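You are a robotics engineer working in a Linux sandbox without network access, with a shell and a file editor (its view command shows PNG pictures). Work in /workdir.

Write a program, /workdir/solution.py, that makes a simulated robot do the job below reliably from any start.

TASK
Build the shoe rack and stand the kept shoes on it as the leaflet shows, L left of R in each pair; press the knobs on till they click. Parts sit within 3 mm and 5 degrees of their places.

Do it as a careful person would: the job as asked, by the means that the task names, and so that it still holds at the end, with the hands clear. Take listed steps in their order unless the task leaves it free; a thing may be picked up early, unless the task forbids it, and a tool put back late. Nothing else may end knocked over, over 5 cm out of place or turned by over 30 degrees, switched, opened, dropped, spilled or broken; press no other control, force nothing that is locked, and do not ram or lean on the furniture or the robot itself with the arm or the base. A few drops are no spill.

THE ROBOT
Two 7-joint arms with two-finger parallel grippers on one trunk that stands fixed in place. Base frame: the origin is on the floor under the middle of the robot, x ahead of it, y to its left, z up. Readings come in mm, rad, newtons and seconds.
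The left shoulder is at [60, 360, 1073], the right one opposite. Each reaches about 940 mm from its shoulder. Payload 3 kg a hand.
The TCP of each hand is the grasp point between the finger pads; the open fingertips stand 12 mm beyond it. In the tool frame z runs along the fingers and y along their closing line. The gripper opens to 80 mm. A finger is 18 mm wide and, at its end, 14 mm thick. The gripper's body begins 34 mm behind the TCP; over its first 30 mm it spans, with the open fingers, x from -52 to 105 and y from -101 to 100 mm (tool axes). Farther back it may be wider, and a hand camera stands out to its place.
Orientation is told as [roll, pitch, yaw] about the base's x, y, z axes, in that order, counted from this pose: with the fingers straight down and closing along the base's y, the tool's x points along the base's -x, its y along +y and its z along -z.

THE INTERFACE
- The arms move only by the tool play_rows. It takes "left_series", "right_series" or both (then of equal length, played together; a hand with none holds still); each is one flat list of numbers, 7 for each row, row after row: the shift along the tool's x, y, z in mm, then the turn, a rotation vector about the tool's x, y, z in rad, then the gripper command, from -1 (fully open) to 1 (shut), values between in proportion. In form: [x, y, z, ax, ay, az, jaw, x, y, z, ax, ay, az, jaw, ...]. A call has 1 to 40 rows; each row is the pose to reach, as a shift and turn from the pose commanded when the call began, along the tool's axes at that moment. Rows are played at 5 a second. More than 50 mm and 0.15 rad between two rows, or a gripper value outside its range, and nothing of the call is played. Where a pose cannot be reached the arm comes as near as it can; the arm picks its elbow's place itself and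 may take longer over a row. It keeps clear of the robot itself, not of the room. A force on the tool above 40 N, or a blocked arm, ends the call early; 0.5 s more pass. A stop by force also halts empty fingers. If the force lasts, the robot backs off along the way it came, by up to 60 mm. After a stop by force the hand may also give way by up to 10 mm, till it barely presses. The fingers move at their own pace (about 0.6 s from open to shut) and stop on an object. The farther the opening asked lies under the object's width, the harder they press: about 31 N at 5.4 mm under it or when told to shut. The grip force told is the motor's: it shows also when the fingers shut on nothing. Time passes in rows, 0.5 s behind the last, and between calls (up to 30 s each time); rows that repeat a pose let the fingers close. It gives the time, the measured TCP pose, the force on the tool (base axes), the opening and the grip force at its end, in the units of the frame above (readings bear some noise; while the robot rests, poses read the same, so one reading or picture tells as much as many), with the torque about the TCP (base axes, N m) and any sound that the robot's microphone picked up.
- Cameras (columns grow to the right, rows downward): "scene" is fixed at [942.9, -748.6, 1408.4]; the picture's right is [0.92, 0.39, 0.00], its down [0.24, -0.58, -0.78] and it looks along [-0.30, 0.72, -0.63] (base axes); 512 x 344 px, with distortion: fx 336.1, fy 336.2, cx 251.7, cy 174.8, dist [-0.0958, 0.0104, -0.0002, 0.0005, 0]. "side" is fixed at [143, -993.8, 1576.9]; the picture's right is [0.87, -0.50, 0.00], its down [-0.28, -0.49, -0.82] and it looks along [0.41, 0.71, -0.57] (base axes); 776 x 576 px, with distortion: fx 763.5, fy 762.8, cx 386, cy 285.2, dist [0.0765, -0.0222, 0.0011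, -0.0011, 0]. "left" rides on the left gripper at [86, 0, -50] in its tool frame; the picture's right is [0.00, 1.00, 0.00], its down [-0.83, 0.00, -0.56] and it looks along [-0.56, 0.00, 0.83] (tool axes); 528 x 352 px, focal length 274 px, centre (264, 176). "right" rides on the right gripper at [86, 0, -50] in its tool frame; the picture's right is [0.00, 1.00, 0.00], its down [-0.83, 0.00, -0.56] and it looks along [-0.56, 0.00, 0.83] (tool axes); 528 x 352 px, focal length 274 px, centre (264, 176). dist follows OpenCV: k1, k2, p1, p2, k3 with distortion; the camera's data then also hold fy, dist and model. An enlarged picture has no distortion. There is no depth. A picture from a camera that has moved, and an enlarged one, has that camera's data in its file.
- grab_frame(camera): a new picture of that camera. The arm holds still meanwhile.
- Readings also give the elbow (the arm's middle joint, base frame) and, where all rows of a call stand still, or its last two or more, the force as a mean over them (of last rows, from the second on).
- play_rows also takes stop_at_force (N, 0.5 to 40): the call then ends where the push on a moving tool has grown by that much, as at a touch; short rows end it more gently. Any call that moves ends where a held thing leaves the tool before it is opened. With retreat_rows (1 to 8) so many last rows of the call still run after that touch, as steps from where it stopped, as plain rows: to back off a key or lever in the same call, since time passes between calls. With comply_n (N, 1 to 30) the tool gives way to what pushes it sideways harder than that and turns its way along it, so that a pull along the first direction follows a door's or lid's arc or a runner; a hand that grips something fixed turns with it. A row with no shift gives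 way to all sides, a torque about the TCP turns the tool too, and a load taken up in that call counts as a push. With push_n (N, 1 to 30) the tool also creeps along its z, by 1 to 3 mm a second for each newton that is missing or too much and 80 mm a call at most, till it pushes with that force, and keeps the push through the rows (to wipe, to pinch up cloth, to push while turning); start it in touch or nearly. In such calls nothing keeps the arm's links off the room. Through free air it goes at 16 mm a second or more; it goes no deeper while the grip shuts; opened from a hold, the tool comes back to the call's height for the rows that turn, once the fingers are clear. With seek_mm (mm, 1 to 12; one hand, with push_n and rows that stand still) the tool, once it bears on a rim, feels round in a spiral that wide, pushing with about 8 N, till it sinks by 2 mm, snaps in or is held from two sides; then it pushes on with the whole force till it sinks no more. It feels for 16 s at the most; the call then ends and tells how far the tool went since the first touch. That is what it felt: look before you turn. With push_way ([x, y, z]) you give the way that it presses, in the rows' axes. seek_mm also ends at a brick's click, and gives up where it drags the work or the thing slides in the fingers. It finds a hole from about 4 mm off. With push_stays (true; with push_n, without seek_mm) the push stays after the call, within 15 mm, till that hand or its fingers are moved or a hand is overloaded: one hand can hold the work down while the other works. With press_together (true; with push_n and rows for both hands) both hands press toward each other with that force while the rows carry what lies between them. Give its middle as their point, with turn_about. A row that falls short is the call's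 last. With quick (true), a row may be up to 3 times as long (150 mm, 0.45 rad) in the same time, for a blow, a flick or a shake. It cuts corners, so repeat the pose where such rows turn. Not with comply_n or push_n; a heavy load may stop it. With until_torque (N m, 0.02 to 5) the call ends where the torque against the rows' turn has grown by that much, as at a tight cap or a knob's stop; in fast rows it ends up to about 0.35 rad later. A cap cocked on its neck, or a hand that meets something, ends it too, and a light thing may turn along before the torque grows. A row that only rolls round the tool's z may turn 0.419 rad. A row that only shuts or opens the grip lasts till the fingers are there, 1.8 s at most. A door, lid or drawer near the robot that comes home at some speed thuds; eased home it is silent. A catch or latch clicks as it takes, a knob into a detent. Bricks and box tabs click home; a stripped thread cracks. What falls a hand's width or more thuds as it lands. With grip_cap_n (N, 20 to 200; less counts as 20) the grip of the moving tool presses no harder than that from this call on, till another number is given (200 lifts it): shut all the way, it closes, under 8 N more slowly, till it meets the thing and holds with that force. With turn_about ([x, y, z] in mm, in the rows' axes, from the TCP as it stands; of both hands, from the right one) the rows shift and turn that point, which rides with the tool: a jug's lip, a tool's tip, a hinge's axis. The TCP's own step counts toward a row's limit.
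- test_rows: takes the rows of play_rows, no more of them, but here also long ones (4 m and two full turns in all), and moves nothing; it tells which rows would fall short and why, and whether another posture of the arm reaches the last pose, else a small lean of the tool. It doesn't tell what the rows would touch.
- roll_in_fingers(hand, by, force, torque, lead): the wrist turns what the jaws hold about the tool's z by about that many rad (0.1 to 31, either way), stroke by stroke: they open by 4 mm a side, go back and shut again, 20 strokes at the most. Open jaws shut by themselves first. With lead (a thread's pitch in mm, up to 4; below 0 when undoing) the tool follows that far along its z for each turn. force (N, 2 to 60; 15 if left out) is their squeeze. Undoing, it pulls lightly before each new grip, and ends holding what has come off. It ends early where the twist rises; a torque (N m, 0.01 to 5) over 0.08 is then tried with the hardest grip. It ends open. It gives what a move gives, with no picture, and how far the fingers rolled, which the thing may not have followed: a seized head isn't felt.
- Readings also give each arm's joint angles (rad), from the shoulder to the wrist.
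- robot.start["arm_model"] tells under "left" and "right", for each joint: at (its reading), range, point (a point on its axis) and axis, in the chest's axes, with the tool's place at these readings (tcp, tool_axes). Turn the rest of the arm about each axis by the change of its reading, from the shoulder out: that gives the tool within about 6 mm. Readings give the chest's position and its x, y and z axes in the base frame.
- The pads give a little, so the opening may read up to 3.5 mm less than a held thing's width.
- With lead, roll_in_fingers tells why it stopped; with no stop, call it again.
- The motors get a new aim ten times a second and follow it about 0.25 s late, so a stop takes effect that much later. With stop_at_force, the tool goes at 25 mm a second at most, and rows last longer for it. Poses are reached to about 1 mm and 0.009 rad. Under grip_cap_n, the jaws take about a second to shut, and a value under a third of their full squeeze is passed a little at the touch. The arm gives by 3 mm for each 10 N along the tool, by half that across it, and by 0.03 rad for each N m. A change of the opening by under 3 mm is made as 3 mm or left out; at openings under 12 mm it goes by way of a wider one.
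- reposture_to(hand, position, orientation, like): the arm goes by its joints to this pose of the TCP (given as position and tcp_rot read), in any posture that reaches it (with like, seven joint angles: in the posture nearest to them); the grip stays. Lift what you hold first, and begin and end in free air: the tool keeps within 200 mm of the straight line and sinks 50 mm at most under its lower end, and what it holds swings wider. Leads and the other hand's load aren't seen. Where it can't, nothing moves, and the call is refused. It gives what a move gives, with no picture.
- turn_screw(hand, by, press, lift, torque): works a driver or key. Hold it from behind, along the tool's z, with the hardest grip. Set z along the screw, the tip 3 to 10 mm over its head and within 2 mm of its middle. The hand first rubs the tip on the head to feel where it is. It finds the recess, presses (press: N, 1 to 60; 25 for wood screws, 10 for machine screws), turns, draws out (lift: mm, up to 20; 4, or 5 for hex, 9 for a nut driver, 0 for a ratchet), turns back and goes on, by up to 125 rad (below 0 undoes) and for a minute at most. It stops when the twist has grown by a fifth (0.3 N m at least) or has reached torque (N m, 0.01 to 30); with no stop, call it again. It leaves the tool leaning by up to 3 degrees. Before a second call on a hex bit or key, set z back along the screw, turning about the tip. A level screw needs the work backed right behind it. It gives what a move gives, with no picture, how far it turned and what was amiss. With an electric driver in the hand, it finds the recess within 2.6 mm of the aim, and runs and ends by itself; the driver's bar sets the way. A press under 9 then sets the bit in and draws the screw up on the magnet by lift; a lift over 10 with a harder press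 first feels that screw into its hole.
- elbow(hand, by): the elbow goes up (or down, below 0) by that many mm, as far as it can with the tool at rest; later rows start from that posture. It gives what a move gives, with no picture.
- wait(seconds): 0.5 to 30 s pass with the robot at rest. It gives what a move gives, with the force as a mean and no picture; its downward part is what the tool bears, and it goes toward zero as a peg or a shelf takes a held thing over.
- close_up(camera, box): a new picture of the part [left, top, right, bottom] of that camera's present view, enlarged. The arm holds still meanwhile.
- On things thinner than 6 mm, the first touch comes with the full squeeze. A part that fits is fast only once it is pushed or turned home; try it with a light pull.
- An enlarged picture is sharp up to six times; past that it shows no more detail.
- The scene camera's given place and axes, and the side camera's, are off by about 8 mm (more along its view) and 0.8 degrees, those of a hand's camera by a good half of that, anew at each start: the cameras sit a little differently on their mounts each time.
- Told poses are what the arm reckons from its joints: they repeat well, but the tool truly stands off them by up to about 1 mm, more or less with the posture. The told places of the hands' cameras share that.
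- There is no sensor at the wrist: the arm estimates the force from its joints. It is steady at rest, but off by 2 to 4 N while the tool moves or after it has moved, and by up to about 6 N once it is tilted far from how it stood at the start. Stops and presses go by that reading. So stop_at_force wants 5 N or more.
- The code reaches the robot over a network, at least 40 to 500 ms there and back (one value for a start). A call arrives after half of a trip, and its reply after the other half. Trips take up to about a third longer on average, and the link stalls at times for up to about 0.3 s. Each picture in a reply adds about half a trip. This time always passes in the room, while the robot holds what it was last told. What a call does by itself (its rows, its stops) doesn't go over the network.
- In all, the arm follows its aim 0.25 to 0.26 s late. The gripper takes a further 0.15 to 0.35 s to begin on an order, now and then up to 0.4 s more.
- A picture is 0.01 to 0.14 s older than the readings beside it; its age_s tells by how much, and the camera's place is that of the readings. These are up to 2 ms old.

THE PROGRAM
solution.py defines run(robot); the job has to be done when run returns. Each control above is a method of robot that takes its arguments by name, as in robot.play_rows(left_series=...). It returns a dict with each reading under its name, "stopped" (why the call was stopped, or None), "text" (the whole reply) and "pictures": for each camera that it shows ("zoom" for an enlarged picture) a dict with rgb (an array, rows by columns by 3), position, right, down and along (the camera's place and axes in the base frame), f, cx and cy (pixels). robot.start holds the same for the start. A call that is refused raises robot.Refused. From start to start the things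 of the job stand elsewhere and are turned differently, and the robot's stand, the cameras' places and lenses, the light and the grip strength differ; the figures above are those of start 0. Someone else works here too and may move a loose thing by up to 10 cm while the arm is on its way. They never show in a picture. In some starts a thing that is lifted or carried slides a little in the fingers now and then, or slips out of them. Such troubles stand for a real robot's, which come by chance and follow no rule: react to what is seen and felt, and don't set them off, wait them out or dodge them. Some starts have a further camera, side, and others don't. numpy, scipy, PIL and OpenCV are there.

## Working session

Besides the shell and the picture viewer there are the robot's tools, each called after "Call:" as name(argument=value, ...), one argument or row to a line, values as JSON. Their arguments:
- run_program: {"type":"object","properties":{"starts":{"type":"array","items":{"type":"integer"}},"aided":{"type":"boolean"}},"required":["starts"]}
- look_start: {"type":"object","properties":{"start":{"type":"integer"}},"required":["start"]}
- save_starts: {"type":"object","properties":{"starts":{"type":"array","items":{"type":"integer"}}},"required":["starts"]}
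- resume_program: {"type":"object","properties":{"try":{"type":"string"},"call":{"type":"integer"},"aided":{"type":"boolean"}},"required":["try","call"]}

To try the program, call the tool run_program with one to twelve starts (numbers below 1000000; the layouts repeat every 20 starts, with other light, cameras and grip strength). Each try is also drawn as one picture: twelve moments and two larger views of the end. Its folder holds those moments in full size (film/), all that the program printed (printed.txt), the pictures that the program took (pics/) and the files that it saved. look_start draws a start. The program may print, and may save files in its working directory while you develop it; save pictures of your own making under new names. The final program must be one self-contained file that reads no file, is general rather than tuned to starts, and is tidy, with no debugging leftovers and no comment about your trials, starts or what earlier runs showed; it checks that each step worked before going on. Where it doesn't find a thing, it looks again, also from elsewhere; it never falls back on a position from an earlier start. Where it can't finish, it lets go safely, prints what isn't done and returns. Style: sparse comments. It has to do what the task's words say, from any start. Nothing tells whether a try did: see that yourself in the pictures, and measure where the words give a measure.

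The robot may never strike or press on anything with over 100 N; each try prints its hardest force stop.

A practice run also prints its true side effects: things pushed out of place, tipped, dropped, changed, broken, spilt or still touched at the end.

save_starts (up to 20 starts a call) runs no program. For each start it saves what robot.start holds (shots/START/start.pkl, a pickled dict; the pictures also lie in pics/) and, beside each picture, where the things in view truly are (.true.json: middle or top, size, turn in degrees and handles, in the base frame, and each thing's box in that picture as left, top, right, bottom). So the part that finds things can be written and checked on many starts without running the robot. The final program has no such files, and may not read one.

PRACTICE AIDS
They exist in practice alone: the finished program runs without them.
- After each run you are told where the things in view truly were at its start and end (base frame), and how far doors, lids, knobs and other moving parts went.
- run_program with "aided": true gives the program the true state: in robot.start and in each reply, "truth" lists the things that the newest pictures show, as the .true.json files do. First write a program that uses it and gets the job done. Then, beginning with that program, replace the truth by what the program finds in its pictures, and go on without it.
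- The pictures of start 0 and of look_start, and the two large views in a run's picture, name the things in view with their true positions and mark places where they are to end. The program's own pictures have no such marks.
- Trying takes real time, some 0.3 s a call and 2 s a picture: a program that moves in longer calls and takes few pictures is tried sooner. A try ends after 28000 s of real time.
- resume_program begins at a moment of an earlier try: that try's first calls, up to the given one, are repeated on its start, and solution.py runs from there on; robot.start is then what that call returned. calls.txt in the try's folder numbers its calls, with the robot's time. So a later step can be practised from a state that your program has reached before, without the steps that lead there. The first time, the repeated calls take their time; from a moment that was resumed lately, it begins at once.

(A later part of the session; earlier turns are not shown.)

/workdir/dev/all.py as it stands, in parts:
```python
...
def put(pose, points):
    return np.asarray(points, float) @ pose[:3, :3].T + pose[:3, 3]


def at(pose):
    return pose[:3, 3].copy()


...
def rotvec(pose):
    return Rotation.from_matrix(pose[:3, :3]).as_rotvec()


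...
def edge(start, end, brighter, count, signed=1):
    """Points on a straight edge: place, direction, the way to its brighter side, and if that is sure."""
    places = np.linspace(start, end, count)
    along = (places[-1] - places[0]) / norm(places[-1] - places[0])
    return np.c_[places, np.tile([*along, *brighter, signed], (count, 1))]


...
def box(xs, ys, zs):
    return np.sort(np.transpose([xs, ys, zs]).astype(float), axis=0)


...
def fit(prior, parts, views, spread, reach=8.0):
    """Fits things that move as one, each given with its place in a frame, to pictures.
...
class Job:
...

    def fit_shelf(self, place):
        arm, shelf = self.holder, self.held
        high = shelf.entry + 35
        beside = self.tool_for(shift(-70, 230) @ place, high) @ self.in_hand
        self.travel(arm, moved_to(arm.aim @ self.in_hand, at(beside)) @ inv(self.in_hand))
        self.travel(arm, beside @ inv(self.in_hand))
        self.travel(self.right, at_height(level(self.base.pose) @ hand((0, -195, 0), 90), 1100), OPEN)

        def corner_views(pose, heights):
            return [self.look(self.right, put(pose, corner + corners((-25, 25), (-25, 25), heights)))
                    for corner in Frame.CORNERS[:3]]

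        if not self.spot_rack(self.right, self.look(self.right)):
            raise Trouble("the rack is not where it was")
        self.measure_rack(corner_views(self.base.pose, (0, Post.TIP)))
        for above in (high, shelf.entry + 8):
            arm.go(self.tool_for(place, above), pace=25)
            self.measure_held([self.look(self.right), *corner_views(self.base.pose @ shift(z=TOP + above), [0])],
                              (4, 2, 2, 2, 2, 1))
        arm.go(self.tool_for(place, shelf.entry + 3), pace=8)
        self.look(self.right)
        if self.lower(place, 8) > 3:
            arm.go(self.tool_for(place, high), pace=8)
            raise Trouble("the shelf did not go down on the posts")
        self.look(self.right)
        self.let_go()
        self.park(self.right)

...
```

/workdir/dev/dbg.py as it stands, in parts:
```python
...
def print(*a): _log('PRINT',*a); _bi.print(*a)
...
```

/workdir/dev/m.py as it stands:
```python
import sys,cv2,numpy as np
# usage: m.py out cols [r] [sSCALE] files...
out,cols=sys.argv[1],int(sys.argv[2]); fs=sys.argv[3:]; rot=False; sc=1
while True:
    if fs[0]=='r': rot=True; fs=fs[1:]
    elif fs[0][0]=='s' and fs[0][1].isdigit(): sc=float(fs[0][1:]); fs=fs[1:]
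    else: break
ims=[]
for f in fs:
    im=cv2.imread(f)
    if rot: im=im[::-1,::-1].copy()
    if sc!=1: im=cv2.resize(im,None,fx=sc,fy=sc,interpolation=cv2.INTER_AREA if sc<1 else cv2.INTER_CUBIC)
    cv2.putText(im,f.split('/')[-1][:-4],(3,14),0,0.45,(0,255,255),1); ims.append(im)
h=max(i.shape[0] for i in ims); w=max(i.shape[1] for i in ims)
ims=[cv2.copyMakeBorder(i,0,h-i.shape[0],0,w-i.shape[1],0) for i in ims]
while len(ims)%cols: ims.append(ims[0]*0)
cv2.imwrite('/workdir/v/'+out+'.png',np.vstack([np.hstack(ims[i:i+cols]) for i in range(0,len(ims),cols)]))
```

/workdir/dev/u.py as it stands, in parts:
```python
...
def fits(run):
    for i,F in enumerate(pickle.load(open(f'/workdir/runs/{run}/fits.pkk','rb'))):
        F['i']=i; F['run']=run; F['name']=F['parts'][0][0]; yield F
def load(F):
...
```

```bash
cd /workdir && dev/lg 014_start18 0 250 "inspect|rack|PRINT" | head -24; python dev/m.py a 4 s0.7 $(ls runs/014_start18/v*inspect*.png | head -8)
```

```text
 16 fit0 spot_rack base [10] s0.98 [2.1 1.1 -0.4] [-0. 0. 0.8] err [-0.9 -1.1] z -0.6 yaw -0.2 tilt 0.0/0
 16 fit1 rack [10] s0.98 [2.1 1.1 -0.4] [-0. 0. 0.8] err [-0.9 -1.1] z -0.6 yaw -0.2 tilt 0.1/0
 37 fit19 rack [21] s1.00 [-3. 1. -1.9] [0.1 0.3 -0.] err [-4. -0.1] z -2.1 yaw -0.2 tilt 0.3/0
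 45 fit21 rack [23] s0.96 [0.2 0.3 -2.1] [0.1 0.2 0.] err [-3.7 0.2] z -2.4 yaw -0.2 tilt 0.2/0
 46 fit22 inspect boot L [24] s0.83 [-3.1 3.1 -0.1] [0. 0. 0.2] err [-2.2 1.7] z -2.4 yaw 0.0 tilt 0.2/0
 46 PRINT off boot L 0.8282126370424517 4.421862384275536 0.18220181033211336
 64 fit36 rack [33] s0.85 [-0.2 0. -2.2] [-0.2 0.2 -0.1] err [-3.9 0.1] z -2.4 yaw -0.2 tilt 0.3/0
 72 fit38 rack [35] s0.77 [0.7 -0.1 -2.] [-0. 0.2 0.1] err [-3.3 0.] z -2.2 yaw -0.2 tilt 0.2/0
 73 fit39 inspect boot R [36] s0.86 [-3.4 2.5 0.1] [-0.1 -0. 0.4] err [-2.1 0.] z -2.0 yaw 0.2 tilt 0.2/0
 73 PRINT off boot R 0.8630969688906537 4.1923730368268215 0.4169685948295407
 88 fit48 rack [41] s0.76 [1.9 -0.6 -0.3] [-0.3 0.1 -0.1] err [-1.3 -0.6] z -0.5 yaw -0.3 tilt 0.3/0
 91 fit50 line_up-rack [42] s0.98 [0.9 0.4 -0.] [0. 0. -0.] err [-0.4 -0.1] z -0.3 yaw -0.3 tilt 0.0/0
 97 fit51 rack [44] s0.68 [-4.7 1.6 1.7] [-0.3 0.2 1.4] err [-5.2 1.4] z 1.5 yaw 1.1 tilt 0.4/0
 98 fit52 inspect-spot_rack base [45] s0.25 [6.6 -4.3 -9.1] [0.1 0. -2.7] err [32.1 -141.] z -9.3 yaw -3.7 tilt 0.1/0
 99 fit53 inspect-spot_rack base [46] s0.29 [2. 5.6 -1.6] [0. 0. 1.1] err [27.5 18.8] z -1.9 yaw 0.1 tilt 0.0/0
 100 fit54 inspect-spot_rack base [47] s0.21 [2.7 2.5 -5.3] [0. 0. -0.6] err [230.1 -68.4] z -5.5 yaw -54.1 tilt 0.1/0
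 102 fit55 rack [48] s0.71 [-0.4 -0.1 -1.3] [-0.2 -0. 0.1] err [-0.8 -0.3] z -1.5 yaw -0.2 tilt 0.2/0
 103 fit56 inspect post [49] s0.83 [0. -0.7 -0.5] [0.3 0.3 0.6] err [0.6 -1.2] z -1.5 yaw 0.4 tilt 0.3/0
 117 fit65 rack [54] s0.75 [-0.4 -0.7 -0.2] [-0.1 0.2 -0.] err [-1.3 -1.] z -0.4 yaw -0.2 tilt 0.2/0
 120 fit67 line_up-rack [55] s1.00 [1.3 0.6 0.] [-0. -0. 0.] err [0.1 -0.3] z -0.2 yaw -0.2 tilt 0.0/0
 126 fit68 rack [57] s0.65 [-0.5 -0.2 -2.1] [-0. -0.4 -0.1] err [-0.4 -0.6] z -2.4 yaw -0.3 tilt 0.4/0
 127 fit69 inspect-spot_rack base [58] s0.27 [-0.8 1.9 1.7] [-0. 0. -2.5] err [22.2 35.6] z 1.5 yaw -3.5 tilt 0.0/0
 128 fit70 inspect-spot_rack base [59] s0.31 [0.6 -14.1 -1.] [0. -0. 1.2] err [-3.4 163.5] z -1.2 yaw 0.2 tilt 0.0/0
 129 fit71 inspect-spot_rack base [60] s0.25 [-0.2 -15. -5.] [0. -0. -0.4] err [248.2 -227.1] z -5.3 yaw 53.6 tilt 0.0/0
```

View /workdir/v/a.png

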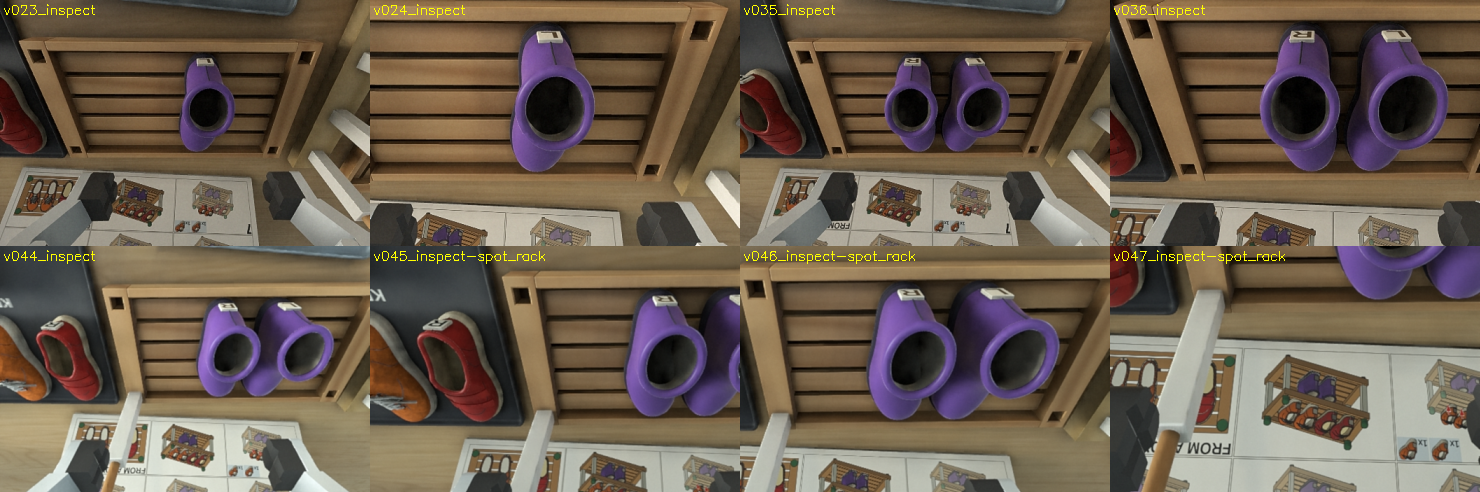

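```bash
cd /workdir/dev && cat > t10.py <<'EOF'
from u import *
def outline(solid, eye, signed, rounding=1.0):
    axes, half, edges = np.eye(3), np.ptp(solid, axis=0) / 2 - rounding, []
    for k, a, b in itertools.product(range(3), (1, -1), (1, -1)):
        first, second = a * axes[k - 1], b * axes[k - 2]
        middle = half * (first + second) + solid.mean(0)
        out = np.cross(axes[k], middle - eye)
        out *= np.sign(out @ (first + second)) / norm(out)
        if min(out @ first, out @ second) >= 0:
            middle, span = middle + rounding * out, axes[k] * (half - 1.5)
            edges.append(edge(middle - span, middle + span, -out, int(8+half[k]/3), signed))
    return np.vstack(edges)
class S2(Shelf):
    mode='h'
    def edges(self,view,pose):
        eye=put(inv(pose),at(view.camera)); E=[self.hole + np.r_[c, np.zeros(7)] for c in self.CORNERS]
        if 'g' in self.mode: g=self.gaps; E.append(g[(g[:,0]-eye[0])*g[:,6]>0.12*eye[2]])
        if 'o' in self.mode: E.append(outline(box((-84,84),(-160,160),(-22,0)),eye,0))
        return np.vstack(E)
for run in ['014_start1','014_start6','014_start18']:
  for F in fits(run):
    if 'fit_shelf' not in F['who'] or len(F['views'])<3: continue
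    parts,views=load(F)
    if F['name']=='base':
        parts={t:p for t,p in parts.items() if t.kind!='boot'}
        R,s=fit(F['prior'],parts,views,(10,10,5,1,1,3)); d=inv(F['pose'])@R
        print(run,'rack',f'{s:.2f}',at(d),np.degrees(rotvec(R))[:2])
        continue
    for m in ('h','hg','ho','hgo'):
        S=S2(); S.mode=m; P0=F['prior']@F['parts'][0][1]
        P,s=fit(P0,{S:np.eye(4)},views,(10,10,5,3,1,1)); d=inv(R)@P
        print('  ',F['i'],m.ljust(3),f'{s:.2f}',at(d),np.degrees(rotvec(d)),'in hand',at(inv(F['prior'])@P))
    if F['i']>122: break
EOF
OMP_NUM_THREADS=1 python t10.py | head -60
```

```text
014_start1 rack 0.81 [ 0.01 -0.01 -0.04] [-0.21  0.08]
   95 h   0.64 [-10.31   3.05 185.94] [   4.02   -1.13 -177.12] in hand [ 3.62 68.57  9.23]
   95 hg  0.51 [ -7.18   2.74 182.94] [   7.04   -3.22 -178.44] in hand [ 3.33 71.7  12.22]
   95 ho  0.40 [ -2.39  -7.17 188.15] [   4.84   -8.15 -177.96] in hand [-6.52 76.6   6.98]
   95 hgo 0.36 [ -3.99  -6.48 187.  ] [   3.56   -8.14 -177.38] in hand [-5.85 74.99  8.13]
   96 h   0.46 [  0.04 -10.72 172.01] [ -5.09   7.72 178.52] in hand [-8.18 72.96 -5.87]
   96 hg  0.48 [  3.47   3.34 159.88] [ -2.24   3.59 178.78] in hand [ 6.79 77.59  4.67]
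   96 ho  0.39 [  4.63   3.37 159.78] [  1.68   1.83 179.13] in hand [ 6.82 78.76  4.64]
   96 hgo 0.40 [  3.67   4.71 158.31] [ -1.95   2.93 178.8 ] in hand [ 8.27 77.95  6.1 ]
014_start6 rack 0.79 [ 0.01 -0.   -0.02] [-0.    0.06]
   101 h   0.97 [  0.4   -1.72 192.58] [ 0.03  1.42 -0.33] in hand [-1.56 79.5   3.21]
   101 hg  0.71 [ -2.24  -1.78 192.74] [0.09 3.3  1.06] in hand [-1.64 76.86  3.04]
   101 ho  0.84 [  0.35  -2.15 192.7 ] [ 0.04  1.46 -0.3 ] in hand [-1.99 79.46  3.09]
   101 hgo 0.69 [  0.55  -2.09 191.29] [-0.55  1.29 -0.43] in hand [-1.94 79.65  4.49]
   102 h   0.97 [  2.36  -0.43 167.4 ] [-0.1  -1.85 -1.54] in hand [-1.62 79.31  3.27]
   102 hg  0.72 [ -0.25  -0.14 167.79] [ 0.27  0.13 -0.19] in hand [-1.4  76.71  2.73]
   102 ho  0.83 [  2.3   -0.81 167.45] [-0.12 -1.89 -1.51] in hand [-2.   79.26  3.21]
   102 hgo 0.79 [  2.29  -0.82 167.49] [-0.12 -1.87 -1.5 ] in hand [-2.02 79.25  3.18]
014_start6 rack 0.63 [ 0.   -0.03  0.05] [-0.07  0.05]
   105 h   0.50 [  2.35  -9.15 191.7 ] [-2.9  -2.05  1.59] in hand [-10.58  81.24   6.07]
   105 hg  0.59 [ -2.96   0.83 190.27] [ 1.96 -3.64  1.02] in hand [-0.66 75.8   7.41]
   105 ho  0.48 [ -3.09  -0.21 187.42] [ 0.28 -2.46  1.6 ] in hand [-1.73 75.57 10.25]
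   105 hgo 0.64 [ -1.14  -0.22 185.46] [1.91 1.58 0.75] in hand [-1.75 77.45 12.28]
   106 h   0.59 [  4.42   2.97 172.18] [-0.55 -1.42 -0.87] in hand [ 9.93 82.33  1.55]
   106 hg  0.43 [ -0.3    8.96 166.82] [ 0.92 -0.52 -0.25] in hand [15.93 77.05  6.35]
   106 ho  0.40 [  3.58  -1.59 171.61] [ 0.65 -0.98 -0.66] in hand [ 5.36 81.57  2.2 ]
   106 hgo 0.33 [  1.09  -0.71 169.27] [0.33 1.76 0.84] in hand [ 6.24 78.88  4.31]
014_start6 rack 0.63 [ 0.01 -0.02  0.03] [-0.07  0.05]
   109 h   0.80 [  0.09 -17.24 198.4 ] [-3.68 -2.37 -0.78] in hand [-1.1  78.57  3.68]
   109 hg  0.72 [ -0.64 -18.27 188.56] [-7.53 -1.73 -0.33] in hand [-1.72 77.12 13.47]
   109 ho  0.31 [  2.66   3.54 190.68] [-3.04  1.44  1.76] in hand [20.04 80.15 10.62]
   109 hgo 0.29 [  2.29   4.21 189.89] [-2.92  1.3   1.69] in hand [20.74 79.71 11.35]
   110 h   0.96 [  2.98  -0.2  167.18] [-0.29 -1.71 -1.3 ] in hand [-1.63 79.35  3.94]
   110 hg  0.68 [  0.39   0.06 167.97] [0.18 0.37 0.05] in hand [-1.4  76.8   3.01]
   110 ho  0.84 [  2.88  -0.6  167.22] [-0.31 -1.75 -1.26] in hand [-2.03 79.26  3.89]
   110 hgo 0.79 [  2.87  -0.61 167.23] [-0.31 -1.76 -1.27] in hand [-2.04 79.26  3.87]
014_start18 rack 0.83 [ 0.02 -0.04 -0.08] [-0.31 -0.1 ]
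   112 h   0.93 [  0.51  -2.77 192.88] [  1.08   0.43 179.85] in hand [-2.32 79.33  3.31]
   112 hg  0.84 [  0.55  -2.81 192.92] [  1.04   0.46 179.82] in hand [-2.36 79.37  3.27]
   112 ho  0.88 [  0.41  -3.19 192.85] [  1.03   0.47 179.89] in hand [-2.74 79.23  3.33]
   112 hgo 0.84 [  0.42  -3.2  192.86] [  1.02   0.47 179.88] in hand [-2.75 79.24  3.32]
   113 h   0.98 [  0.73   0.02 167.51] [ -0.06  -0.63 179.88] in hand [-2.36 79.52  3.43]
   113 hg  0.85 [  0.75  -0.   167.53] [ -0.1   -0.62 179.87] in hand [-2.38 79.55  3.42]
   113 ho  0.88 [  0.67  -0.39 167.68] [ -0.07  -0.59 179.91] in hand [-2.77 79.47  3.26]
   113 hgo 0.83 [  0.67  -0.39 167.68] [ -0.09  -0.58 179.91] in hand [-2.77 79.47  3.26]
```

```bash
cd /workdir && dev/lg 014_start18 225 252 | tail -14; python dev/m.py a 3 $(ls runs/014_start18/v{114,115,116}*.png runs/014_start1/v{125,126,127}*.png)
```

```text
 230 fit114 rack [108] s0.79 [-1.6 3. -1.4] [0. -0.2 0.1] err [-1.5 -1.3] z -1.7 yaw -0.1 tilt 0.2/0
 231 fit115 inspect shelf [109] s0.84 [0.9 -0.9 0.8] [0. 0.2 -0.2] err [-0. -1.2] z -0.8 yaw -0.4 tilt 0.1/0
 236 fit120 take knob [111] s1.00 [-3.2 -1. -0.5] [-0. -0. 18.3] err [-4.2 -1.8] z 0.0 yaw -0.0 tilt 0.0/0
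 238 fit121 take knob [111, 112] s1.00 [1.2 0.6 -1.] [0. -0. -4.8] err [-3. -1.3] z -1.0 yaw -0.0 tilt 0.0/0
 241 take-feel right [395.3, 31.9, 763.5] [-0. 0. 26.] F [1.9, -1.1, -0.1] w 39.5 0.0 t448
 242 take-jaws right [394.8, 32.2, 763.4] [-0. 0. 26.] F [1.7, -1.0, -0.2] w 23.2 40.8 t450
 243 fit122 take-held knob [113] s0.98 [-0. 0.4 1.3] [-0.1 -6.8 -0.] err [-2.5 -0.1] z -3.2 yaw -0.0 tilt 6.8/1
 246 fit123 rack [114] s0.85 [-2.5 1.1 -1.4] [0.3 0.1 -0.] err [-4. -0.2] z -1.6 yaw -0.2 tilt 0.3/0
 249 fit124 line_up-held knob [115, 116] s0.71 [-0. 0.5 -1.] [-0.2 0.6 0.] err [-1.7 -2.5] z -1.1 yaw -0.0 tilt 0.6/1
 249 fit125 line_up-rack [115] s1.00 [1. -3.9 -0.] [0. 0. -0.] err [-3. -4.1] z -0.3 yaw -0.2 tilt 0.0/0
 251 lower-feel right [623.7, -46.9, 921.5] [-0. -0. 61.] F [1.7, -0.4, 4.0] w 23.2 41.3 t466
 252 fit_knob right [625.5, -46.3, 919.7] [-0. -1. 61.] F [-0.3, -2.2, 24.4] w 23.2 40.9 snap t469ls: cannot access 'runs/014_start1/v125*.png': No such file or directory
ls: cannot access 'runs/014_start1/v126*.png': No such file or directory
ls: cannot access 'runs/014_start1/v127*.png': No such file or directory
```

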